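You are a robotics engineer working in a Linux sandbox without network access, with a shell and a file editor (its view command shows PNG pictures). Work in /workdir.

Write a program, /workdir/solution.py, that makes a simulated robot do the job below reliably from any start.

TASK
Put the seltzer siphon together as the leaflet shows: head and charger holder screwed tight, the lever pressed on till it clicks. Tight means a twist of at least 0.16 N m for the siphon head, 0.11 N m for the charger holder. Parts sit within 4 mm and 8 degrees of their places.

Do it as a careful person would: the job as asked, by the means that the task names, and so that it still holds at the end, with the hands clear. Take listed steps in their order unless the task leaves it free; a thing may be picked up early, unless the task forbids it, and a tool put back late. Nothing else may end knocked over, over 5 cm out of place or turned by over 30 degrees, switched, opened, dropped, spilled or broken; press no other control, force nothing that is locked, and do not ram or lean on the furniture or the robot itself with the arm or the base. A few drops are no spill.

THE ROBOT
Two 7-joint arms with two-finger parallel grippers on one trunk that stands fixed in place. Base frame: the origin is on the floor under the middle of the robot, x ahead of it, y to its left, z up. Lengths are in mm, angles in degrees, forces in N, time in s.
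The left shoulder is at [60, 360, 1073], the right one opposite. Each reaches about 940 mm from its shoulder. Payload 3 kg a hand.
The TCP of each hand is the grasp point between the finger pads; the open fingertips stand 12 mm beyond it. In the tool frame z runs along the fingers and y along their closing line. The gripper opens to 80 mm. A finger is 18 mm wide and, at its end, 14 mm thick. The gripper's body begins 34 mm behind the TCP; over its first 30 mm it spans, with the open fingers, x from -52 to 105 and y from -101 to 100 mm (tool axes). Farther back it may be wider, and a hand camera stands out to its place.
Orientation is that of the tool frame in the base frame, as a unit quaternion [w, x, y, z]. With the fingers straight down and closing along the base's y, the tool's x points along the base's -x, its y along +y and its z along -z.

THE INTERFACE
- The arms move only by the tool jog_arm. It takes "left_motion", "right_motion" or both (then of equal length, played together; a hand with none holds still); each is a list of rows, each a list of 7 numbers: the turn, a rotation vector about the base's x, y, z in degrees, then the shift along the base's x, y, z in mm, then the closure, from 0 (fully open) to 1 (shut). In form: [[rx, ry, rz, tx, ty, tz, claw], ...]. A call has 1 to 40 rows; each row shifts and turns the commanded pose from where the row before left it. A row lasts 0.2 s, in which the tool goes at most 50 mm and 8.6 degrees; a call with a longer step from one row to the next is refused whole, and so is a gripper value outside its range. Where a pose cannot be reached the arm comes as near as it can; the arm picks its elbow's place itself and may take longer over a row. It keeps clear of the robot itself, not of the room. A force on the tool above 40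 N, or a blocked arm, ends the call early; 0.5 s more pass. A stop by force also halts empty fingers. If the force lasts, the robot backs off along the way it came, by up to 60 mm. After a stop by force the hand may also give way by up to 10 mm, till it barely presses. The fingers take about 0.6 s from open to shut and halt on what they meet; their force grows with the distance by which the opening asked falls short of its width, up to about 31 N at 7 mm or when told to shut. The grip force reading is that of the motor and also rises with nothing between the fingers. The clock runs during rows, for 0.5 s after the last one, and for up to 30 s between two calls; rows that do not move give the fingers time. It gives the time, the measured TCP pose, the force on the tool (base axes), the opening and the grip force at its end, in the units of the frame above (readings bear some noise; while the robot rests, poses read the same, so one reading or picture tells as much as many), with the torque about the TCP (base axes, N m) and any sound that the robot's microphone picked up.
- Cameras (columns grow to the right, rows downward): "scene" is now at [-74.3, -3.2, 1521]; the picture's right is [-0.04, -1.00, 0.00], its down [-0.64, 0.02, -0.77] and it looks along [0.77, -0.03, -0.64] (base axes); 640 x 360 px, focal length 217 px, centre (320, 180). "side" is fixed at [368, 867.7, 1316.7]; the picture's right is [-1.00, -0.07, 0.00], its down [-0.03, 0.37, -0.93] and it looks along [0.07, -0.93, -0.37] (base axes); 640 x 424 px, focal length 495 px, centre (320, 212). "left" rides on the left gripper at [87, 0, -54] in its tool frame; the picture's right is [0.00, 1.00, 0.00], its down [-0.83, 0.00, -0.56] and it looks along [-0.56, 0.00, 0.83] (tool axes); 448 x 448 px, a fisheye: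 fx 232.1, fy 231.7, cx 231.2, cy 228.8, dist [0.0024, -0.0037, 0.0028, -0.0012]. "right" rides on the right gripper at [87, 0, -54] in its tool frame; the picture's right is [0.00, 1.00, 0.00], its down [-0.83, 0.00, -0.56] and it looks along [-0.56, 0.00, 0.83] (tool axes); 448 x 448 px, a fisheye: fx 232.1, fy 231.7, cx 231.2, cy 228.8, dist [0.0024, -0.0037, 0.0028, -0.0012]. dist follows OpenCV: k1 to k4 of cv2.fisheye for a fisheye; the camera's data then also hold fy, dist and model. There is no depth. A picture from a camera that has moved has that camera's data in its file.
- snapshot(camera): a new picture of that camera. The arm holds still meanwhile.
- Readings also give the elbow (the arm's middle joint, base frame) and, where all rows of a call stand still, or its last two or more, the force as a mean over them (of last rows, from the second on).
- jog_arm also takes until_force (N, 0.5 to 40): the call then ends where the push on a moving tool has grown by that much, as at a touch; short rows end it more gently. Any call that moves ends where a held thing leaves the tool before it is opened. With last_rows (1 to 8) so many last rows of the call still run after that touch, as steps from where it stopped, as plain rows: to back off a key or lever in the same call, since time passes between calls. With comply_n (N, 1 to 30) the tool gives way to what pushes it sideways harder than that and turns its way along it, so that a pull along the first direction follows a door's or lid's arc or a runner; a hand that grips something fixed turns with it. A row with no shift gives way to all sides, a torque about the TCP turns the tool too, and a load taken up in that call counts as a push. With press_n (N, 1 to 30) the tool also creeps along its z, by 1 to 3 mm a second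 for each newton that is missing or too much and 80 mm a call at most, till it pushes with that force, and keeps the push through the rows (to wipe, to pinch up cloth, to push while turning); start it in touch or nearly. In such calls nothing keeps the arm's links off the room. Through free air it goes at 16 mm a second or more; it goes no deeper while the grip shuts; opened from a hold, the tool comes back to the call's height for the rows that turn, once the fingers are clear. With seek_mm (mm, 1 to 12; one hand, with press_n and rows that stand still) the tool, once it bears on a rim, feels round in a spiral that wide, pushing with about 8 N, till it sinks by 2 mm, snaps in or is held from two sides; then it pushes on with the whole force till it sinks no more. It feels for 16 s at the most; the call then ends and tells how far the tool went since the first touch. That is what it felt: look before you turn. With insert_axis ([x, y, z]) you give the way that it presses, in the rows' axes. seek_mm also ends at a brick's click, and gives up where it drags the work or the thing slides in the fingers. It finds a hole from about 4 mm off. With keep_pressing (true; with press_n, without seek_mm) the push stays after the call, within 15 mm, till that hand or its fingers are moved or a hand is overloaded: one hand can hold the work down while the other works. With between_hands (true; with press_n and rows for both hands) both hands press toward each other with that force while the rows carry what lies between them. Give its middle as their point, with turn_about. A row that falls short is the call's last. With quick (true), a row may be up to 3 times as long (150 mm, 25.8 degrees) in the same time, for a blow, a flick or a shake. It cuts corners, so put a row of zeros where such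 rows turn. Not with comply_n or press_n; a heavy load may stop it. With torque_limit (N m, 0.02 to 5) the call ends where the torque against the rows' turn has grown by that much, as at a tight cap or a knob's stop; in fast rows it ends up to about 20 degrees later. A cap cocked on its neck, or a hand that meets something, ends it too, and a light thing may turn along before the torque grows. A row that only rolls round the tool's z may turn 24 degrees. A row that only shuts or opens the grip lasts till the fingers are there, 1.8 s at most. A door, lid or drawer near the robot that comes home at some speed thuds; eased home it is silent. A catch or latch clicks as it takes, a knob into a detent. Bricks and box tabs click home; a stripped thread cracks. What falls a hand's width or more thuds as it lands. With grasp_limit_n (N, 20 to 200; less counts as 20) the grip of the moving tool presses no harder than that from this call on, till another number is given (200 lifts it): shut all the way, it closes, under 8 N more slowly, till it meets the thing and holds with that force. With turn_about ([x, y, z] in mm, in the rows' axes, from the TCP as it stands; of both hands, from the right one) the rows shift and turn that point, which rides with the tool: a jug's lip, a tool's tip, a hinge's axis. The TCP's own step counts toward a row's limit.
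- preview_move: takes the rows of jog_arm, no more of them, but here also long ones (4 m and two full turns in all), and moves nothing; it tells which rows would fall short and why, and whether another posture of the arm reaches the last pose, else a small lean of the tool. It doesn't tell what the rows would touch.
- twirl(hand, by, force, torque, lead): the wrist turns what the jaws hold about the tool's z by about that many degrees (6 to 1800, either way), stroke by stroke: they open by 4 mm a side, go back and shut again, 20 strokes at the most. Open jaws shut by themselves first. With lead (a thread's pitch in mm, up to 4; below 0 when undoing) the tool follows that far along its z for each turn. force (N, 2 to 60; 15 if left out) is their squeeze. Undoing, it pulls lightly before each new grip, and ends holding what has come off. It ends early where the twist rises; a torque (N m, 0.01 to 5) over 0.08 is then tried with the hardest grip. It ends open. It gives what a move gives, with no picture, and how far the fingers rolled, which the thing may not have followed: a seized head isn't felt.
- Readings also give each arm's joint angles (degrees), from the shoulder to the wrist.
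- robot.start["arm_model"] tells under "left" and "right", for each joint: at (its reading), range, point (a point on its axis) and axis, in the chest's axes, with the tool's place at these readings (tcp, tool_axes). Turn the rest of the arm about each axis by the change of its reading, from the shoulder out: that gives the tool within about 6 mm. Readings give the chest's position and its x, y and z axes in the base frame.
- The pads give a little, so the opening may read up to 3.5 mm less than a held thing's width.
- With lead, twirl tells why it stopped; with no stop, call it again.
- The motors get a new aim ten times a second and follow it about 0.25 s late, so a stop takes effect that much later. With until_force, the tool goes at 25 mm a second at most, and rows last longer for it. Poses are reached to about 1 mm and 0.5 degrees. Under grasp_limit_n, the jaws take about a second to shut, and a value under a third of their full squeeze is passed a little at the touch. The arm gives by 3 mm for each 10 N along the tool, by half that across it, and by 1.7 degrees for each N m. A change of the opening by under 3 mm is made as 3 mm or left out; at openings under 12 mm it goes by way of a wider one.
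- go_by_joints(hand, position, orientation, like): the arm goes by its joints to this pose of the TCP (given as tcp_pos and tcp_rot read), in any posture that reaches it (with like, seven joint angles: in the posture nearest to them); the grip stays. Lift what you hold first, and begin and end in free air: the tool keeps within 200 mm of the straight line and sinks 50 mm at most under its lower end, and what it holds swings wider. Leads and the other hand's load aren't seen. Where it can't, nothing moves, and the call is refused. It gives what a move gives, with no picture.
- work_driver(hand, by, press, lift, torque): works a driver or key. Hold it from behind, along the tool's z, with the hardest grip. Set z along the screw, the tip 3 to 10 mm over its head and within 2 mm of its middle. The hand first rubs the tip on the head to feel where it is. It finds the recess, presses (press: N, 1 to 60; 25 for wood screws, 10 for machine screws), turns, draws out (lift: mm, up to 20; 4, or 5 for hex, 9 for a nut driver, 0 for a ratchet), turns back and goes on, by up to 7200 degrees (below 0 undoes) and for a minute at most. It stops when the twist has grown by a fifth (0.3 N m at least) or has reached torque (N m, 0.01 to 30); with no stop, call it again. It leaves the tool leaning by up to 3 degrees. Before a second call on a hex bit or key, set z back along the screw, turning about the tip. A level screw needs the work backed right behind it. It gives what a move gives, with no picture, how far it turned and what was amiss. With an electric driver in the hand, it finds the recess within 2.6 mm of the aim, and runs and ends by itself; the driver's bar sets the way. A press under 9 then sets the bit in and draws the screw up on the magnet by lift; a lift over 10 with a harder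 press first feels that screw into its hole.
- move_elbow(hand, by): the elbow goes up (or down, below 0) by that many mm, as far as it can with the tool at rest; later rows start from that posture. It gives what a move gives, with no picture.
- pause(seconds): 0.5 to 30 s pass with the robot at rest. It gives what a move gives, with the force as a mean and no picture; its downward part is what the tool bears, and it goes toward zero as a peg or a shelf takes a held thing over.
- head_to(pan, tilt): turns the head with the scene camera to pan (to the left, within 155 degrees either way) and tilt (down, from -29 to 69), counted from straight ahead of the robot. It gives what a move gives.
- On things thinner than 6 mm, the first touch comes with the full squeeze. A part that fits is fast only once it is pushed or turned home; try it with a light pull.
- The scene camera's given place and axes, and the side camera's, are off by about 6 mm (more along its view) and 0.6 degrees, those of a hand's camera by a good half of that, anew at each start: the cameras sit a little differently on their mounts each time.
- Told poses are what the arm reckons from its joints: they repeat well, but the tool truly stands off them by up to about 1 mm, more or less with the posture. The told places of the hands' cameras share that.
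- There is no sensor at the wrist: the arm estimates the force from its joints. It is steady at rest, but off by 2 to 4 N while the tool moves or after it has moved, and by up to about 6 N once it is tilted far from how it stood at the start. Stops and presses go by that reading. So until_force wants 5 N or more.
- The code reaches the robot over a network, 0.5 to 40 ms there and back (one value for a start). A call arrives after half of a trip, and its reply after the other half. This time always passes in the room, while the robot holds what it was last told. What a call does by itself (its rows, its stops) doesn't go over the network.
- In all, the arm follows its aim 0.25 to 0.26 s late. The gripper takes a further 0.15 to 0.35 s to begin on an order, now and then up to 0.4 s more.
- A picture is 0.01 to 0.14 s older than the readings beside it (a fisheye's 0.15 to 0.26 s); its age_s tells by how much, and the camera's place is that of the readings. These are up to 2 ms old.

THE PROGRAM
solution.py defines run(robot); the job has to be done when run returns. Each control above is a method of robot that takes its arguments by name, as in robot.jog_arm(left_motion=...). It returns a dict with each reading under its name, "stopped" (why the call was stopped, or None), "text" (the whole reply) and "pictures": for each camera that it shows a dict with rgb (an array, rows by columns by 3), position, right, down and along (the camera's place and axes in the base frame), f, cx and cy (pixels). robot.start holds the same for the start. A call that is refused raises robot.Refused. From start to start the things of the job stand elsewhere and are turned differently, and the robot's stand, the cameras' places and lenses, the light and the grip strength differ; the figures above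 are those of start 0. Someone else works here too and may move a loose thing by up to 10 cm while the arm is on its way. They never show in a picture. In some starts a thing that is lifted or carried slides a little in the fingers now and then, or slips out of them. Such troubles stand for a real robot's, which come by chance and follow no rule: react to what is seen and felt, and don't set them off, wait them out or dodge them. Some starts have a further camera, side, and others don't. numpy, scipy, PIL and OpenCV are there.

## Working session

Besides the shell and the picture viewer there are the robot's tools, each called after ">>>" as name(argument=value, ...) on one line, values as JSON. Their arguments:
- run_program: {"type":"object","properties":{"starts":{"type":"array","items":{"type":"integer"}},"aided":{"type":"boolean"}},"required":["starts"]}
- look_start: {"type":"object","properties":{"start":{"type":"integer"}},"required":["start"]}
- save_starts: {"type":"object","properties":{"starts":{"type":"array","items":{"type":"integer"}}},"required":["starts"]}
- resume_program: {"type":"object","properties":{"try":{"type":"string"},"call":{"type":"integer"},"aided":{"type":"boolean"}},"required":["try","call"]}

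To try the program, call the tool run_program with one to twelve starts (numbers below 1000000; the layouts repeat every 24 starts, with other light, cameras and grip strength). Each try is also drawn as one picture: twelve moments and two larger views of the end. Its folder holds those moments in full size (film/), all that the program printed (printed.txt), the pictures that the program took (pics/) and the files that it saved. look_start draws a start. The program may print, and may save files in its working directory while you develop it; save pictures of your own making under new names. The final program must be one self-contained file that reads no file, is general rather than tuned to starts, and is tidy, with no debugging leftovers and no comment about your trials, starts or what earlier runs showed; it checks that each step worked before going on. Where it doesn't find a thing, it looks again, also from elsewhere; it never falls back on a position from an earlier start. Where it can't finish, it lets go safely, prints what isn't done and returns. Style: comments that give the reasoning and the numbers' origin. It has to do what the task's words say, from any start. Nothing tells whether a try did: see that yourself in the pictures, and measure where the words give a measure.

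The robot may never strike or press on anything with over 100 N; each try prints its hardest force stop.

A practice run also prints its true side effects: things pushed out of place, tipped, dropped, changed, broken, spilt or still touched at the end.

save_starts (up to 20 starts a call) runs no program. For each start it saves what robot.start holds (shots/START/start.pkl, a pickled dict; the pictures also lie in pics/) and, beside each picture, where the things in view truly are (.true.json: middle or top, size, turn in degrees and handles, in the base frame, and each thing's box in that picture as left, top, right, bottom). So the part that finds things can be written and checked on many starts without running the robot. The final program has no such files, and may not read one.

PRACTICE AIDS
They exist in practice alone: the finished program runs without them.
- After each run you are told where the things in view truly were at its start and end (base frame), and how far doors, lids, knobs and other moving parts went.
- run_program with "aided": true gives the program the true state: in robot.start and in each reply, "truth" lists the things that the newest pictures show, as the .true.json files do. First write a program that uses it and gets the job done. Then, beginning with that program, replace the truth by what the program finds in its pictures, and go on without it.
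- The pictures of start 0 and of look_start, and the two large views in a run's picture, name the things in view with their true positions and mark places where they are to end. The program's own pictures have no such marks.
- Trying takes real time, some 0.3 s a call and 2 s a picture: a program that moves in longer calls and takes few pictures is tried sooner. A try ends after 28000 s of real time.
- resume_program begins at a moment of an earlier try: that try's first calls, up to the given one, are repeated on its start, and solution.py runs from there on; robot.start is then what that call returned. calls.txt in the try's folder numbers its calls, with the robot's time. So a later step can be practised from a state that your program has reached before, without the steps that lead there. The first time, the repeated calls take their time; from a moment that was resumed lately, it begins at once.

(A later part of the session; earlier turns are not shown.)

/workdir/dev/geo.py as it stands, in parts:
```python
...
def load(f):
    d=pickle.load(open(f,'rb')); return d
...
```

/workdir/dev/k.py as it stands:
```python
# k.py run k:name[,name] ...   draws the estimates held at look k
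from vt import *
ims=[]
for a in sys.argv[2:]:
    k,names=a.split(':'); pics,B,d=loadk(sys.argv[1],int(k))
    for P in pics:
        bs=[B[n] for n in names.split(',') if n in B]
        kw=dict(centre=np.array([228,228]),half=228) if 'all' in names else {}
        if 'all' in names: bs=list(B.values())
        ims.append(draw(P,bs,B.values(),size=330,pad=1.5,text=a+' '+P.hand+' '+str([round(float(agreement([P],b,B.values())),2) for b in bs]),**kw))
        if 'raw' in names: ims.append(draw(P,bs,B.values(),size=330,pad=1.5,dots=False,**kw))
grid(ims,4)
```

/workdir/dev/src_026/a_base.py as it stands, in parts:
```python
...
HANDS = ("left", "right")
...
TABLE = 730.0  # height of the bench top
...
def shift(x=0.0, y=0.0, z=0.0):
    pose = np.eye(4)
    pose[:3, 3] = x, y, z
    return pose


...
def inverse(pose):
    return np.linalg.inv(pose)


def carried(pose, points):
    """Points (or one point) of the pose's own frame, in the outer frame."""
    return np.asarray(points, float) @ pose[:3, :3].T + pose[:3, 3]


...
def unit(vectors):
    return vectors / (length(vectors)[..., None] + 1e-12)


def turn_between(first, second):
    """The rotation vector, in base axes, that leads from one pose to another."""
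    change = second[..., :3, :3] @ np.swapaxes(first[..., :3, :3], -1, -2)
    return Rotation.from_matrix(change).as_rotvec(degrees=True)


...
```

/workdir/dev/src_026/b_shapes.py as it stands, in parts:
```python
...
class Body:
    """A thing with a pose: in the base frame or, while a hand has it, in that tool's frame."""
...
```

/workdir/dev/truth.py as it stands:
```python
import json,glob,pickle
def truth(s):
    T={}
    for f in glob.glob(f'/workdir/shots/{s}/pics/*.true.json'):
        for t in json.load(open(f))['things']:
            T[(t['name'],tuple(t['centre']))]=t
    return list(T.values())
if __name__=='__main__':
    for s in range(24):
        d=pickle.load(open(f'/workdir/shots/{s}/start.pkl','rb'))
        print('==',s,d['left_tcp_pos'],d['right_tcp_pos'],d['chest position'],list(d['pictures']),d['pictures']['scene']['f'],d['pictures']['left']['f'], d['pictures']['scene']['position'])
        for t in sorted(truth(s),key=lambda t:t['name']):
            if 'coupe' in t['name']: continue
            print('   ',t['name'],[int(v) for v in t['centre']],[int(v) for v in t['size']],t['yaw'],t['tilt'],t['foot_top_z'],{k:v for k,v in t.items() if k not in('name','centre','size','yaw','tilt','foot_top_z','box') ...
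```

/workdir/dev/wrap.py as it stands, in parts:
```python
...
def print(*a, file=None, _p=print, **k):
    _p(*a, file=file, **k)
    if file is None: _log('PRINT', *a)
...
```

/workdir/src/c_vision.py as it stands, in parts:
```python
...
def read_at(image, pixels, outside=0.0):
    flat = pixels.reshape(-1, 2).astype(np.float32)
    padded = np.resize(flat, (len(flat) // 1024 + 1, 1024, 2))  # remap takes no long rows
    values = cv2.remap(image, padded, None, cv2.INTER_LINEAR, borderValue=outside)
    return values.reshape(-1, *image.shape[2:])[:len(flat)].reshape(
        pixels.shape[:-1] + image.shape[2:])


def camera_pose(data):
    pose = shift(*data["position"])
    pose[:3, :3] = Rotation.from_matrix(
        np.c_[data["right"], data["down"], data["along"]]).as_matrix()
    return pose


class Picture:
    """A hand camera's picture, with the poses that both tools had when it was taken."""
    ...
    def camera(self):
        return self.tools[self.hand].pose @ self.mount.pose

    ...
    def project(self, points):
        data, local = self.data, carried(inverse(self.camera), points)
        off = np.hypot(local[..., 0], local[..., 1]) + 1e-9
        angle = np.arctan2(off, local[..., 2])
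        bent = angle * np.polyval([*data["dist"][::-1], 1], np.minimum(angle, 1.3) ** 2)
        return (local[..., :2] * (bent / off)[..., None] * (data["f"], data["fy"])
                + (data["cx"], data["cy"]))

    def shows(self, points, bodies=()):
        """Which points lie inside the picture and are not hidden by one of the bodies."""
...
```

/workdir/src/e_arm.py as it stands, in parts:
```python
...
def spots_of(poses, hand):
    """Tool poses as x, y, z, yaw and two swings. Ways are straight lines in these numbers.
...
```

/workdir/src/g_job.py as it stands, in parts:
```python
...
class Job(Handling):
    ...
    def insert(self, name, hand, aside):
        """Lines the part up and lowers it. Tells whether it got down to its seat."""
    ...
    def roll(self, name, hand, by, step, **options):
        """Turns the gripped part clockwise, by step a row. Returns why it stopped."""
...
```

```bash
cd /workdir/dev && python3 sum.py 029
```

```text
start0 |bot:r v |sle:l v9.5 |sea:r v0.7 |tub:l v-1.1 insp(tub [ 1.6 -2.4 -0.1] t1 0.84) |hea:r v6.9 721[0.21,0.22,0.52,0.62,-0.08] |lev:r v-1.7 |cha:l v-0.4 |hol:r v |hol:r v12.1 v3.4 conf(k62 bottle 0.18) <c312 the bottle isn't where it was> conf(k79 bottle 0.33) <c358 the bottle isn't where it was> conf(k96 bottle 0.20) <c404 the bottle isn't where it was> conf(k113 bottle 0.45) 723[0.01,0.3,0.64,0.04] t957 real 1693 cpu 62
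start2 |sle:l v8.6 |sea:l v1.4 |tub:l v-2.2 |hea:r v7.7 29[-0.19,-0.03,-0.03,-0.03,-0.03,-0.1,-0.16,-0.12] 718[-0.07,0.21,0.5,-0.15] |lev:r v-2.3 |cha:r v0.5 |hol:r slid(k49 4 0 3 0 -5 0) v12.8 v12.9 v12.9 v3.9 conf(k67 holder 0.50) conf(k68 holder 0.52) 727[-0.11,0.24,0.36,-0.01] insp(lev [ 0.4 -0.3 -2.2] t2 0.52) t648 real 1436 cpu 37
start3 |sle:l slid(k12 -4 -3 -0 -1 1 -1) v8.1 |sea:r v1.3 |tub:l v-1.6 insp(tub [ 3.8 -0.7 -1.1] t1 0.83) <c103 the tube doesn't sit in its place> |tub:l v-0.7 insp(tub [ 2.6 -1.8 -1.2] t1 0.80) |hea:r v19.9 v6.4 720[0.03,0.4,-0.08] |lev:r v-2.1 |cha:r v-0.2 |hol:r v2.7 724[-0.07,0.03,0.33,-0.16] t680 real 1371 cpu 33
start4 |bot:r v |sle:l v10.6 |sea:r v1.0 insp(sea [-0.1  2.4 -1.6] t0 0.94) |tub:l v-0.2 |hea:r v7.1 729[0.08,0.3,0.6,0.15] |lev:r v-1.4 |cha:l v0.0 |hol:r v1.8 721[0.11,0.52,0.1] t616 real 1434 cpu 31
start5 |sle:l v9.8 |sea:r v1.3 insp(sea [ 2.  -2.  -1.1] t0 0.86) |tub:l v-1.0 |hea:r v5.9 <c144 no free way for the left hand> 726[0.07,0.47,-0.03] |lev:l slid(k50 0 -0 -2 0 4 1) v-3.4 |cha:r v-0.3 conf(k57 holder 0.54) |hol:r v3.0 725[0.06,0.3,0.45,-0.07] t653 real 1467 cpu 36
start6 |bot:r v |sle:l slid(k13 -3 -4 -2 -2 2 0) v6.5 |sea:l v1.4 |tub:l v1.6 |hea:r v7.5 721[0.08,0.46,-0.03] |lev:r slid(k41 -0 0 -1 0 2 -6) v-1.0 |cha:l v0.2 |hol:r v12.2 v12.5 v12.4 slid(k63 0 -1 4 -1 0 -1) v3.8 727[0.08,0.45,0.23] 731[0.21,0.31,0.53,0.88,0.17] t683 real 1509 cpu 37
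start7 |bot:r v |sle:l v7.9 |sea:l v1.9 |tub:l v-0.4 |hea:r v7.1 conf(k32 bottle 0.32) <c140 the bottle isn't where it was> conf(k41 bottle 0.40) 719[0.09,0.3,0.7,0.0] |lev:r v |lev:r v-2.5 |cha:l v-0.3 |hol:r v |hol:l v3.8 727[0.11,0.37,0.57,-0.04] t721 real 1464 cpu 47
start8 |bot:r v |sle:l v8.3 |sea:l v0.9 |tub:l v0.7 insp(tub [ 0.6  2.2 -0.8] t1 0.79) |hea:r v6.7 718[0.32,0.56,0.79,0.16] |lev:r v-2.8 |cha:l v-0.6 |hol:r v |hol:l v3.8 conf(k61 holder 0.47) conf(k63 holder 0.51) 776[0.28,0.58,0.58,0.8,0.27] t680 real 1429 cpu 39
```

```bash
cd /workdir/runs/029_start2 && grep -n "take holder" -A 26 log.txt | cut -c1-230
```

```text
72:c250 t442 take holder right cost 5.2 at [ 781.3 -215.2  748.4  162.3   -0.4   35.2] op 31.2 30.8
73-c255 t452  sight k48 head err[0.7 3.9 0.3] dyaw -0.3 | holder err[-0.1  0.9  0. ] lean 0.8/0 slid [ 0.7  0.1  1.6  0.1 -0.9  0.1] [0.93, 0.6, 0.6, 0.62, 0.64, 0.51, 0.46]
74-c259 t455  sight k49 head err[0.9 3.  0.3] dyaw -0.1 | holder err[-0.8  1.8 -0.1] lean 4.2/1 slid [ 4.2  0.3  2.7  0.1 -5.2  0.4] [0.92, 0.69, 0.69, 0.7, 0.74, 0.56, 0.57]
75-c263 t459  sight k50 head err[0.5 3.5 0.3] dyaw 0.2 | holder err[-1.1  1.5 -0.7] lean 2.9/5 slid [ 2.   0.3  2.   0.3 -2.2  0.3] [0.93, 0.75, 0.75, 0.76, 0.75, 0.56, 0.6]
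76-c266 t461  sight k51 head err[0.9 2.8 0.3] dyaw -0.1 | holder err[-0.2  0.8 -0.6] lean 0.7/2 slid [ 0.9  0.3  1.8  0.3 -1.3 -0.1] [0.93, 0.74, 0.74, 0.74, 0.74, 0.61, 0.58]
77-c268 t462    ! r stopped in row 5 (right hand): the force on the tool changed by as much as was asked; the commanded pose now l  F [2.6, 2.5, 0.6] 
78-c268 t463  sank [np.float64(12.8)] at [642.9 -28.5 983.1 120.2  -0.3 -53.5] op 30.4
79-c271 t465  sight k52 head err[0.7 3.8 0.3] dyaw 0.4 | holder err[-0.4  1.4 -1. ] lean 0.1/1 slid [ 1.8  0.1  1.5  0.2 -1.4 -0.3] [0.93, 0.74, 0.74, 0.74, 0.73, 0.54, 0.6]
80-c275 t469  sight k53 head err[1.  3.1 0.3] dyaw 0.1 | holder err[-0.1  1.3 -0.6] lean 0.5/1 slid [ 1.2  0.1  1.7  0.4 -1.  -0.4] [0.92, 0.78, 0.78]
81-c279 t472  sight k54 head err[0.4 3.5 0.3] dyaw -0.0 | holder err[-0.3  1.1 -0.1] lean 0.3/1 slid [ 1.5  0.1  1.7  0.3 -1.1 -0.4] [0.92, 0.78, 0.78, 0.78, 0.78, 0.52, 0.59]
82-c282 t474  sight k55 head err[0.3 4.  0.3] dyaw -0.2 | holder err[-0.5  1.4 -0. ] lean 0.6/1 slid [ 1.9  0.1  1.7  0.3 -1.3 -0.4] [0.91, 0.79, 0.79]
83-c284 t475    ! r stopped in row 5 (right hand): the force on the tool changed by as much as was asked; the commanded pose now l  F [2.1, 2.4, 0.7] 
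84-c284 t476  sank [np.float64(12.9)] at [644.  -28.1 983.3 120.2  -0.3 -53.5] op 30.4
85-c287 t478  sight k56 head err[0.7 3.3 0.3] dyaw -0.1 | holder err[-0.   1.2 -0.8] lean 0.1/1 slid [ 1.2  0.1  1.4  0.3 -1.3 -0.3] [0.93, 0.68, 0.68, 0.68, 0.71, 0.56, 0.6]
86-c291 t482  sight k57 head err[0.8 3.  0.3] dyaw 0.0 | holder err[ 0.1  1.3 -1.1] lean 0.3/1 slid [ 1.3  0.1  1.7  0.4 -1.1 -0.4] [0.93, 0.75, 0.75, 0.75, 0.76, 0.63, 0.63]
87-c295 t486  sight k58 head err[0.6 3.3 0.3] dyaw -0.0 | holder err[-0.7  1.2 -0.5] lean 0.3/1 slid [ 1.4  0.2  1.9  0.5 -1.3 -0.4] [0.91, 0.77, 0.77, 0.77, 0.76, 0.51, 0.58]
88-c298 t487  sight k59 head err[0.6 3.7 0.3] dyaw 0.1 | holder err[-0.7  1.6 -0.8] lean 0.3/1 slid [ 1.6  0.2  1.8  0.5 -1.4 -0.3] [0.91, 0.74, 0.74, 0.78, 0.78, 0.56, 0.62]
89-c300 t488    ! r stopped in row 6 (right hand): the force on the tool changed by as much as was asked; the commanded pose now l  F [1.7, 1.8, 1.4] 
90-c300 t490  sank [np.float64(12.9)] at [642.5 -27.6 983.2 120.2  -0.3 -53.5] op 30.4
91-c303 t492  sight k60 head err[1.  3.  0.3] dyaw -0.5 | holder err[ 0.2  0.5 -1.1] lean 0.3/1 slid [ 0.9  0.2  1.4  0.4 -1.2 -0.2] [0.93, 0.65, 0.65, 0.65, 0.67, 0.53, 0.55]
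92-c307 t495  sight k61 head err[0.9 3.2 0.3] dyaw -0.1 | holder err[-0.5  0.9 -0.8] lean 0.5/1 slid [ 1.1  0.2  1.7  0.5 -1.  -0.2] [0.91, 0.71, 0.71, 0.71, 0.74, 0.63, 0.43]
93-c311 t499  sight k62 head err[0.3 3.4 0.3] dyaw -0.1 | holder err[-0.5  1.  -0.7] lean 0.6/1 slid [ 1.7  0.2  1.7  0.4 -1.4 -0.2] [0.92, 0.79, 0.79]
94-c314 t500  sight k63 head err[0.7 3.  0.3] dyaw 0.1 | holder err[-0.7  1.  -0.9] lean 0.3/1 slid [ 1.2  0.1  1.7  0.3 -1.1 -0.2] [0.9, 0.79, 0.79]
95-c316 t501    ! r stopped in row 11 (right hand): the force on the tool changed by as much as was asked; the commanded pose now   F [2.9, 2.1, -0.4] 
96-c316 t504  sank [np.float64(3.9)] at [642.1 -31.1 974.3 120.1  -0.2 -53.8] op 30.4
97-c320 t507  sight k64 head err[0.7 2.7 0.3] dyaw -0.8 |  [0.9]
98-c320 t507  inspect holder err[ 0.8  2.5 -0.2] True off [-0.2  0.3  3.1] turn 0.5 [0.86]
```

```bash
cd /workdir/runs/029_start2 && sed -n '256,268p' calls.txt | cut -c1-250; grep -E "^(25[3-9]|26[0-8]) " reads.txt | sed -E 's/left_tcp_pos.*right_tcp_pos/R/; s/right_moment.*right_joint/J/; s/right_elbow.*//' | cut -c1-220
cd /workdir/dev; cat > /tmp/a.py <<'E'
import pickle,numpy as np,sys
sys.path.insert(0,'/workdir/dev')
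from vt import *
np.set_printoptions(precision=2,suppress=True,linewidth=200)
for k in range(48,64):
    d=pickle.load(open('/workdir/runs/029_start2/k%03d.pkl'%k,'rb'))
    print(k,spots_of(d['tools']['right'],'right')[0],[ (h,p.get('age_s')) for h,p in d['pics']], d['truth'].get('holder',{}).get('centre'))
E
python3 /tmp/a.py
```

```text
256 452.6 s jog_arm
257 454.7 s jog_arm
258 454.7 s snapshot
259 454.7 s snapshot
260 456.3 s jog_arm
261 459.2 s jog_arm
262 459.2 s snapshot
263 459.2 s snapshot
264 460.6 s jog_arm
265 460.6 s snapshot
266 460.7 s snapshot
267 461.9 s jog_arm
268 463.3 s jog_arm
253 jog_arm time 451.5 R [642.5, -29.8, 1047.9] right_tcp_rot [-0.231, 0.769, -0.442, -0.399] right_contact_force [1.9, 1.9, -0.5] right_mean force [1.52, 2.28, -0.45] J angles [-11.7, 35.2, 36.3, 88.0, 35.3, 75.9, -112.
256 jog_arm time 452.6 R [641.8, -27.8, 1047.8] right_tcp_rot [-0.228, 0.772, -0.445, -0.393] right_contact_force [3.1, 2.5, -1.2] J angles [-11.2, 34.9, 36.1, 88.2, 34.7, 75.3, -111.7] 
257 jog_arm time 454.7 R [641.6, -27.9, 1024.9] right_tcp_rot [-0.228, 0.772, -0.445, -0.393] right_contact_force [1.7, 2.9, 0.5] right_mean force [1.56, 2.82, 0.35] J angles [-10.9, 36.3, 35.8, 89.3, 34.5, 73.5, -113.2]
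260 jog_arm time 456.3 R [643.2, -28.9, 1025.9] right_tcp_rot [-0.212, 0.786, -0.453, -0.364] right_contact_force [2.3, 1.0, -0.6] J angles [-9.6, 34.9, 34.7, 89.5, 31.7, 72.3, -111.6] 
261 jog_arm time 459.2 R [642.5, -29.0, 987.2] right_tcp_rot [-0.212, 0.786, -0.452, -0.364] right_contact_force [2.3, 2.7, -0.2] right_mean force [2.39, 2.51, -0.16] J angles [-9.1, 37.5, 34.2, 91.0, 31.3, 69.1, -113.9]
264 jog_arm time 460.6 R [642.3, -28.7, 987.2] right_tcp_rot [-0.224, 0.775, -0.448, -0.387] right_contact_force [2.8, 1.2, -0.6] J angles [-10.2, 38.8, 35.0, 90.4, 33.2, 70.3, -115.0] 
267 jog_arm time 461.9 R [642.3, -28.4, 987.2] right_tcp_rot [-0.227, 0.774, -0.445, -0.389] right_contact_force [3.0, 1.1, -1.1] J angles [-10.4, 38.9, 35.2, 90.5, 33.5, 70.3, -115.4] 
268 jog_arm time 463.3 R [642.9, -28.5, 983.1] right_tcp_rot [-0.227, 0.774, -0.445, -0.389] right_contact_force [2.6, 2.5, 0.6] J angles [-10.3, 39.3, 35.1, 90.5, 33.4, 70.0, -115.6] 
48 [ 644.08  -28.47 1046.97  120.2     0.03  -54.89] [('right', 0.207), ('left', 0.193)] [641.0, -28.0, 1039.0]
49 [ 643.25  -26.49 1024.35  120.15    0.06  -53.96] [('right', 0.205), ('left', 0.192)] [640.0, -26.0, 1017.0]
50 [644.26 -27.5  986.78 120.18   0.03 -49.79] [('right', 0.19), ('left', 0.209)] [642.0, -28.0, 979.0]
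51 [643.98 -27.14 986.68 120.06   0.14 -53.07] [('right', 0.182), ('left', 0.202)] [641.0, -27.0, 979.0]
52 [ 644.29  -27.31 1047.63  120.16   -0.15  -53.46] [('right', 0.203), ('left', 0.213)] [641.0, -27.0, 1040.0]
53 [ 644.14  -26.23 1025.01  120.19   -0.15  -53.45] [('right', 0.189), ('left', 0.218)] [641.0, -26.0, 1017.0]
54 [644.16 -26.64 988.13 120.31  -0.45 -53.88] [('right', 0.2), ('left', 0.22)] [641.0, -26.0, 980.0]
55 [645.18 -27.56 987.97 120.1    0.05 -54.15] [('right', 0.196), ('left', 0.192)] [642.0, -27.0, 980.0]
56 [ 645.17  -27.23 1047.33  120.18   -0.15  -53.46] [('right', 0.184), ('left', 0.203)] [642.0, -27.0, 1040.0]
57 [ 644.37  -26.42 1025.42  120.18   -0.14  -53.45] [('right', 0.209), ('left', 0.195)] [641.0, -26.0, 1018.0]
58 [643.83 -27.35 988.5  120.33  -0.48 -53.86] [('right', 0.207), ('left', 0.193)] [641.0, -27.0, 981.0]
59 [642.84 -26.15 988.41 120.32  -0.46 -53.87] [('right', 0.19), ('left', 0.219)] [640.0, -26.0, 981.0]
60 [ 643.44  -25.63 1047.42  120.2    -0.17  -53.45] [('right', 0.194), ('left', 0.204)] [640.0, -25.0, 1040.0]
61 [ 644.56  -27.51 1025.68  120.18   -0.16  -53.43] [('right', 0.209), ('left', 0.195)] [642.0, -27.0, 1018.0]
62 [643.78 -27.15 987.54 120.1    0.02 -54.14] [('right', 0.194), ('left', 0.19)] [641.0, -26.0, 980.0]
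63 [642.73 -28.35 987.5  120.33  -0.5  -53.87] [('right', 0.21), ('left', 0.196)] [640.0, -28.0, 980.0]
```

```bash
cd /workdir/dev; cat > /tmp/a.py <<'E'
import pickle,numpy as np,sys,re,ast
sys.path.insert(0,'/workdir/dev')
from vt import *
np.set_printoptions(precision=2,suppress=True,linewidth=200)
D='/workdir/runs/029_start%s/'%sys.argv[1]
calls=[l.split()[3] for l in open(D+'calls.txt') if l[0].isdigit()]
reads={}
for l in open(D+'reads.txt'):
    n=int(l.split()[0]); r={}
    for h in HANDS:
        p=ast.literal_eval(re.findall(h+r'_tcp_pos (\[[^\]]*\])',l)[0]); q=ast.literal_eval(re.findall(h+r'_tcp_rot (\[[^\]]*\])',l)[0])
        T=shift(*p); T[:3,:3]=Rotation.from_quat(np.roll(q,-1)).as_matrix(); r[h]=T
    reads[n]=r
snaps=[i+1 for i,c in enumerate(calls) if c=='snapshot']; j=0
st=pickle.load(open('/workdir/shots/%s/start.pkl'%sys.argv[1],'rb'))
for h in HANDS:
    T=shift(*st[h+'_tcp_pos']); T[:3,:3]=Rotation.from_quat(np.roll(st[h+'_tcp_rot'],-1)).as_matrix()
    print('start',h,(inverse(T)@camera_pose(st['pictures'][h]))[:3,3], st[h+'_tcp_pos'], st['pictures'][h]['position'])
for k in range(1,64):
    d=pickle.load(open(D+'k%03d.pkl'%k,'rb'))
    for h,p in d['pics']:
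        c=snaps[j]; j+=1
        T=reads[max(n for n in reads if n<c)][h]
        M=inverse(T)@camera_pose(p)
        if h=='right' and k%2==0: print(k,h,M[:3,3],turn_between(np.eye(4),M),spots_of(T,h)[0].round(0))
E
python3 /tmp/a.py 2
```

```text
start left [ 86.     0.93 -53.2 ] [591.5, 136.6, 1123.6] [ 505.5  137.7 1176.8]
start right [ 85.6   0.9 -54.5] [478.7, -198.5, 1148.5] [ 393.1 -197.6 1203. ]
6 right [ 85.68   0.82 -54.32] [-26.77 -26.73  87.01] [ 690. -330. 1050.   -0.   -0.   -0.]
8 right [ 87.58  -0.9  -54.14] [-26.86 -26.73  86.98] [ 740. -170. 1050.  160.    0.    0.]
12 right [ 85.28  -0.53 -53.62] [-26.78 -26.65  87.01] [ 519. -150. 1008.   60.   -0.  -25.]
16 right [ 85.36  -0.27 -53.42] [-26.65 -26.66  87.11] [ 519. -152. 1051.   60.   -0.  -45.]
18 right [ 85.19  -0.31 -53.39] [-26.64 -26.65  87.11] [ 519. -152. 1051.   60.   -0.  -45.]
22 right [ 85.08  -0.59 -53.75] [-26.71 -26.7   86.96] [ 518. -152. 1017.   60.   -0.  -25.]
24 right [ 86.16   1.34 -54.34] [-26.6  -26.86  86.93] [740. -66. 819. -34.   0.  12.]
26 right [ 85.29   0.1  -54.62] [-26.64 -26.76  86.97] [598. -18. 995.  37.   0.  12.]
28 right [ 85.66  -0.06 -54.67] [-26.72 -26.72  86.99] [599. -18. 958.  37.   0.  13.]
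30 right [ 85.55  -1.15 -52.98] [-26.72 -26.68  87.09] [588. -85. 829.  80.   0. -75.]
36 right [ 87.93   0.79 -54.03] [-26.82 -26.84  86.96] [ 822. -127.  819. -106.   -0.   24.]
38 right [ 86.07  -0.87 -54.51] [-26.63 -26.73  87.02] [ 601.  -20. 1002.   79.    0.   24.]
40 right [ 85.88  -1.26 -54.95] [-26.69 -26.68  86.9 ] [ 601.  -22. 1010.   79.    0.   26.]
42 right [ 85.77   1.15 -54.39] [-26.65 -26.79  87.01] [ 677. -172.  782.  -17.   -0.    0.]
44 right [ 85.08   0.14 -54.6 ] [-26.71 -26.71  86.94] [ 641.  -27. 1003.   25.   -0.    1.]
46 right [ 87.54  -1.11 -53.67] [-26.79 -26.69  86.95] [ 780. -216.  821.  163.   -0.   35.]
48 right [ 86.11  -1.13 -53.74] [-26.79 -26.72  87.17] [ 642.  -30. 1048.  120.   -0.  -55.]
50 right [ 85.61  -1.42 -53.99] [-26.86 -26.65  87.23] [642. -29. 987. 120.  -0. -50.]
52 right [ 85.71  -1.44 -54.06] [-26.74 -26.71  87.18] [ 642.  -29. 1048.  120.   -0.  -54.]
54 right [ 85.92  -1.48 -53.81] [-26.9  -26.64  87.18] [642. -28. 989. 120.  -1. -54.]
56 right [ 86.19  -1.21 -53.69] [-26.75 -26.7   87.17] [ 644.  -29. 1048.  120.   -0.  -54.]
58 right [ 85.93  -1.7  -53.82] [-26.89 -26.63  87.16] [642. -29. 989. 120.  -1. -54.]
60 right [ 85.87  -1.44 -53.94] [-26.75 -26.69  87.15] [ 642.  -27. 1048.  120.   -0.  -54.]
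62 right [ 85.93  -0.93 -53.99] [-26.73 -26.75  87.13] [642. -28. 988. 120.  -0. -54.]
```

```bash
cd /workdir/dev; cat > /tmp/a.py <<'E'
import pickle,numpy as np,sys,re,ast,os
sys.path.insert(0,'/workdir/dev')
from vt import *
np.set_printoptions(precision=2,suppress=True,linewidth=200)
for s in (0,2,3,4,5,6,7,8):
    D='/workdir/runs/029_start%s/'%s
    calls=[l.split()[3] for l in open(D+'calls.txt') if l[0].isdigit()]
    reads={}
    for l in open(D+'reads.txt'):
        n=int(l.split()[0]); r={}
        for h in HANDS:
            p=ast.literal_eval(re.findall(h+r'_tcp_pos (\[[^\]]*\])',l)[0]); q=ast.literal_eval(re.findall(h+r'_tcp_rot (\[[^\]]*\])',l)[0])
            T=shift(*p); T[:3,:3]=Rotation.from_quat(np.roll(q,-1)).as_matrix(); r[h]=T
        reads[n]=r
    snaps=[i+1 for i,c in enumerate(calls) if c=='snapshot']; j=0; E={h:[] for h in HANDS}; k=1
    while os.path.exists(D+'k%03d.pkl'%k):
        d=pickle.load(open(D+'k%03d.pkl'%k,'rb')); k+=1
        for h,p in d['pics']:
            c=snaps[j]; j+=1
            T=reads[max(n for n in reads if n<c)][h]
            E[h].append(np.r_[p['position']-carried(T,(87,0,-54)),spots_of(T,h)[0]])
    for h in HANDS:
        e=np.array(E[h]); print(s,h,len(e),e[:,:3].mean(0),e[:,:3].std(0))
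    if s==2: print(np.array(E['right'])[-22:])
print(d['pics'][0][1].keys(), {k:v for k,v in d['pics'][0][1].items() if k!='rgb'})
E
python3 /tmp/a.py
```

```text
0 left 73 [-0.1  -0.81 -0.53] [0.34 0.35 0.28]
0 right 76 [-0.87 -0.73  0.36] [0.33 0.32 0.3 ]
2 left 53 [ 0.76  0.63 -0.57] [0.24 0.33 0.22]
2 right 54 [1.09 1.11 0.56] [0.32 0.28 0.35]
[[   0.61    1.19    0.58  642.5   -29.8  1047.9   120.22   -0.17  -54.93]
 [   0.8     1.35    1.    641.6   -27.9  1024.9   120.08   -0.15  -54.03]
 [   0.77    1.49    1.06  642.5   -29.    987.2   120.2    -0.27  -49.84]
 [   0.88    1.6     0.93  642.3   -28.7   987.2   119.94   -0.03  -53.09]
 [   0.88    1.34    1.08  642.4   -28.8  1048.1   120.21   -0.35  -53.54]
 [   0.68    1.24    1.28  642.5   -27.6  1025.3   120.21   -0.35  -53.54]
 [   0.88    1.42    0.78  642.4   -28.1   988.8   120.26   -0.72  -53.9 ]
 [   0.96    1.49    0.7   643.4   -29.1   988.8   120.02   -0.16  -54.22]
 [   0.68    1.24    0.48  643.5   -28.6  1048.4   120.21   -0.35  -53.54]
 [   0.68    1.14    1.18  642.7   -27.7  1025.8   120.21   -0.35  -53.54]
 [   1.08    1.52    0.78  641.9   -28.9   989.2   120.26   -0.72  -53.9 ]
 [   0.98    1.42    0.88  641.    -27.6   989.    120.26   -0.72  -53.9 ]
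 [   0.88    1.34    0.88  641.6   -27.1  1048.1   120.21   -0.35  -53.54]
 [   0.58    1.24    1.18  643.    -28.9  1026.1   120.21   -0.35  -53.54]
 [   0.49    1.01    0.86  642.3   -28.3   988.2   120.13   -0.11  -54.19]
 [   1.08    1.52    0.98  640.8   -29.9   988.    120.26   -0.72  -53.9 ]
 [   0.9     1.46    1.16  641.3   -30.3  1019.2   119.97   -0.22  -53.83]
 [   0.58    1.16    0.1   640.7   -28.3  1032.6   164.37   -0.45   -0.06]
 [   0.68    1.1     0.32  643.2   -27.9  1032.3   169.67    0.25   -0.21]
 [   0.82    0.74    0.26  643.6   -27.3  1031.4   174.5    -0.13    0.22]
 [   0.63    1.      0.43  644.4   -27.   1029.4   164.26    0.24   -0.08]
 [   1.44    1.32    0.74  526.8  -152.2  1055.     59.96   -0.13  -24.73]]
3 left 58 [ 0.87 -0.34 -0.54] [0.33 0.37 0.18]
3 right 56 [ 1.01 -0.24  0.21] [0.32 0.3  0.25]
4 left 44 [-0.17  0.44 -0.66] [0.25 0.31 0.2 ]
4 right 42 [-0.12  1.44  0.37] [0.26 0.35 0.29]
5 left 46 [ 0.59 -0.62 -0.56] [0.35 0.34 0.23]
5 right 49 [ 0.52 -0.69  0.25] [0.32 0.32 0.26]
6 left 60 [-0.28  0.53 -1.18] [0.23 0.23 0.18]
6 right 53 [0.11 1.37 0.26] [0.3  0.29 0.28]
7 left 46 [ 0.47 -0.92 -0.6 ] [0.25 0.33 0.29]
7 right 51 [ 0.3  -0.91  0.25] [0.3 0.3 0.2]
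8 left 43 [-0.07 -0.82 -0.54] [0.26 0.24 0.3 ]
8 right 48 [-0.49 -0.38  0.14] [0.3  0.28 0.15]
dict_keys(['position', 'right', 'down', 'along', 'f', 'cx', 'cy', 'fy', 'dist', 'model', 'age_s', 'rgb']) {'position': array([ 358. ,   48.1, 1126.2]), 'right': array([0.34, 0.94, 0.01]), 'down': array([ 0.48, -0.18,  0.86]), 'along': array([ 0.81, -0.29, -0.51]), 'f': 232.1, 'cx': 231.2, 'cy': 228.8, 'fy': 231.7, 'dist': array([ 0., -0.,  0., -0.]), 'model': 'fisheye', 'age_s': 0.231}
```

```bash
cd /workdir/dev; cat vt.py; cat k2.py; cat > /tmp/a.py <<'E'
import pickle,numpy as np,sys,re,ast,os
sys.path.insert(0,'/workdir/dev')
from vt import *
np.set_printoptions(precision=2,suppress=True,linewidth=200)
for s in (0,7):
    D='/workdir/runs/029_start%s/'%s
    out={h:[] for h in HANDS}
    for k in range(1,66):
        d=pickle.load(open(D+'k%03d.pkl'%k,'rb'))
        tools={h:Body(None,d['tools'][h]) for h in HANDS}
        for h,p in d['pics']:
            P=Picture(p,h,Body(None,d['mounts'][h],h),tools,d['open'])
            bench = np.mgrid[560:920:12, -600:500:12, TABLE:TABLE + 1].reshape(3, -1).T
            bench = bench[P.shows(bench, P.grippers)]
            rgb=np.asarray(p['rgb'],np.float32)
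            g=np.median(read_at(rgb,P.project(bench)),0) if len(bench) else np.zeros(3)
            b2=bench[unit(P.camera[:3,3]-bench)[:,2]>.34]
            g2=np.median(read_at(rgb,P.project(b2)),0) if len(b2) else np.zeros(3)
            out[h].append('%d%s z%.0f %d:%s %d:%s'%(k,d['by'][0],P.camera[2,3]-TABLE,len(bench),','.join('%.0f'%x for x in g),len(b2),','.join('%.0f'%x for x in g2)))
    print(s,' | '.join(out['left'][::2]))
E
python3 /tmp/a.py
```

```text
# test helpers: load the sources, stored pictures and truth
import sys,glob,pickle,time; sys.path.insert(0,'/workdir/dev')
for _f in sorted(glob.glob('/workdir/src/*.py')): exec(compile(open(_f).read(),_f,'exec'))
from geo import hcat,vcat
from truth import truth
np.set_printoptions(precision=2,suppress=True,linewidth=170)
def rpose(r,h):
    q=r[h+'_tcp_rot']; T=shift(*r[h+'_tcp_pos']); T[:3,:3]=Rotation.from_quat([*q[1:],q[0]]).as_matrix(); return T
def cpose(p):
    T=shift(*p['position']); T[:3,:3]=Rotation.from_matrix(np.c_[p['right'],p['down'],p['along']]).as_matrix(); return T
def loadpics(files):
    told={};mounts={};out=[]
    for f in files:
        d=pickle.load(open(f,'rb')); r=d['read']; p=d['pic']
        if p.get('model')!='fisheye': continue
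        C=cpose(p); h=min(HANDS,key=lambda h:length(carried(rpose(r,h),[87,0,-54])-C[:3,3]))
        if h not in told: told[h]=inverse(rpose(r,h))@C; mounts[h]=Body(None,told[h].copy(),h)
        tools={k:Body(None,rpose(r,k)) for k in HANDS}; tools[h].pose=C@inverse(told[h])
        P=Picture(p,h,mounts[h],tools,{k:r[k+'_opening'] or -1.8 for k in HANDS}); P.truth=d['truth']; P.file=f; out.append(P)
    return out,mounts,told
NAMES={'siphon body':'bottle','neck sleeve':'sleeve','red seal':'seal','riser tube':'tube','siphon head':'head','siphon lever':'lever','soda charger':'charger','charger holder':'holder'}
def true_bodies(things):
    B={}
    if isinstance(things,dict): things=things['things']
    for t in things:
        k=NAMES.get(t['name'])
        if not k: continue
        T=shift(*t['centre'])@turn(z=t['yaw'])
        if t['tilt']>45: T=T@turn(y=90)
        T=T@shift(z=-t['size'][2]/2)
        if k=='head': T=T@shift(-19,-14)
        if k=='lever': T=T@shift(21.5)
        if t['tilt']<2: T[2,3]=t['foot_top_z'][0]
        B[k]=Body(SHAPES[k],T)
    if 'tube' in B and B['tube'].pose[2,3]<740 and 'sleeve' in B and B['sleeve'].pose[2,3]<760:
        p=B['tube'].pose[:3,3]; B['rack']=Body(SHAPES['rack'],shift(p[0],p[1],TABLE)@turn(z=heading(B['tube'].pose[:3,0])))
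    if 'seal' in B and B['seal'].pose[2,3]<760: B['peg']=Body(SHAPES['peg'],shift(*B['seal'].pose[:2,3],TABLE))
    return B
def draw(P,bodies,others=(),size=300,pad=1.25,centre=None,half=None,gam=.65,dots=True,text=''):
    O=[Outline(P,b,[*bodies,*others]) for b in bodies]
    px=np.vstack([o.pixels for o in O])
    if centre is None:
        if not len(px): return np.zeros((size,size,3),np.uint8)
        centre=(px.min(0)+px.max(0))/2; half=max(12,(px.max(0)-px.min(0)).max()/2*pad)
    S=size/(2*half); M=np.array([[-S,0,size/2+S*centre[0]],[0,-S,size/2+S*centre[1]]])
    im=cv2.warpAffine(np.ascontiguousarray(P.data['rgb'][:,:,::-1]),M,(size,size),flags=cv2.INTER_CUBIC)
    im=(255*(im/255.)**gam).astype(np.uint8)
    if dots:
        for o in O:
            for u,b in zip(o.pixels@M[:,:2].T+M[:,2],o.border):
                cv2.circle(im,tuple(np.round(u*16).astype(int)),10,(0,255,0) if b else (255,0,255),-1,cv2.LINE_AA,4)
    cv2.putText(im,text,(2,12),0,.42,(0,255,255))
    return im
def grid(ims,cols,out='/workdir/dev/v.png'):
    cv2.imwrite(out,vcat([hcat(ims[i:i+cols]) for i in range(0,len(ims),cols)]))
def six(T): return np.r_[T[:3,3],turn_between(np.eye(4),T)]
def loadk(run,*ks):
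    """pictures and things as the program had them at its look number k"""
    d0=sorted(glob.glob('/workdir/runs/'+run+'*'),key=len)[0]; pics=[]; mounts=None
    for k in ks[::-1]:
        d=pickle.load(open(f'{d0}/k{k:03d}.pkl','rb'))
        if mounts is None: mounts={h:Body(None,m,h) for h,m in d['mounts'].items()}; last=d
        tools={h:Body(None,T) for h,T in d['tools'].items()}
        pics=[Picture(p,h,mounts[h],tools,d['open']) for h,p in d['pics']]+pics
    return pics,{k:Body(SHAPES[k],T,h) for k,(T,h) in last['things'].items()},last
# k2.py run:k:name[,name|all|raw] ...   like k.py but over several runs
from vt import *
ims=[]
for a in sys.argv[1:]:
    run,k,names=a.split(':'); pics,B,d=loadk(run.replace('s','_start'),int(k))
    for P in pics:
        bs=[B[n] for n in names.split(',') if n in B]
        kw=dict(centre=np.array([228,228]),half=228) if 'all' in names else {}
        ims.append(draw(P,bs or list(B.values()),B.values(),size=300,pad=1.5,text=a+' '+P.hand[0]+' '+str([round(float(agreement([P],b,B.values())),2) for b in bs]),**kw))
        if 'raw' in names: ims.append(draw(P,bs or list(B.values()),B.values(),size=300,pad=1.5,dots=False,**kw))
grid(ims,4)
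0 1t z373 1516:96,86,80 1516:96,86,80 | 3t z374 2403:112,102,96 2403:112,102,96 | 11c z133 1556:114,102,93 648:95,85,78 | 13s z272 2305:113,104,97 2279:113,104,98 | 15s z248 2252:108,99,93 2113:108,98,92 | 19s z299 2093:95,87,82 1971:94,86,81 | 21s z299 2453:112,101,95 2159:110,98,92 | 23c z250 1862:100,91,84 1862:100,91,84 | 25s z435 2672:96,87,82 2672:96,87,82 | 27s z313 2470:99,89,84 2470:99,89,84 | 31s z320 2454:104,95,89 2308:104,95,89 | 33s z320 2454:102,93,87 2308:101,92,86 | 36c z299 1678:91,83,79 1678:91,83,79 | 38c z297 1997:100,91,86 1997:100,91,86 | 42s z346 2103:99,90,83 2089:99,90,83 | 44c z107 1463:123,113,107 615:98,88,82 | 46s z303 2354:103,95,89 2353:103,95,89 | 48s z293 2332:104,95,90 2320:105,95,90 | 54s z428 2463:87,79,75 2463:87,79,75 | 56s z428 2446:93,85,80 2446:93,85,80 | 58s z428 2463:92,84,79 2463:92,84,79 | 60s z428 2451:94,86,82 2451:94,86,82 | 63t z369 1513:97,88,82 1513:97,88,82 | 65t z369 2400:107,97,92 2400:107,97,92
7 1t z374 1515:81,76,75 1515:81,76,75 | 3t z374 2394:92,86,84 2394:92,86,84 | 11c z197 1377:82,77,74 1377:82,77,74 | 13s z334 2026:85,79,78 2026:85,79,78 | 15s z307 1966:87,82,80 1966:87,82,80 | 17c z83 549:84,80,81 364:82,79,80 | 19s z253 1687:84,78,78 1687:84,78,78 | 21c z262 1109:81,77,76 1109:81,77,76 | 23s z424 2042:87,82,82 2042:87,82,82 | 25s z281 1834:86,83,84 1834:86,83,84 | 29s z319 1907:85,81,82 1907:85,81,82 | 31s z319 1907:88,84,85 1907:88,84,85 | 33t z373 1523:85,80,79 1523:85,80,79 | 35t z374 2388:94,88,85 2388:94,88,85 | 41c z27 1382:41,36,51 20:52,52,54 | 51s z344 1736:94,90,92 1736:94,90,92 | 53s z344 1748:95,91,92 1748:95,91,92 | 55c z86 1437:80,78,79 338:75,72,71 | 57s z306 1857:91,87,86 1857:91,87,86 | 61c z185 668:73,70,70 668:73,70,70 | 63s z274 1084:102,90,83 1084:102,90,83 | 65s z219 1184:95,91,93 1157:95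,92,93
```

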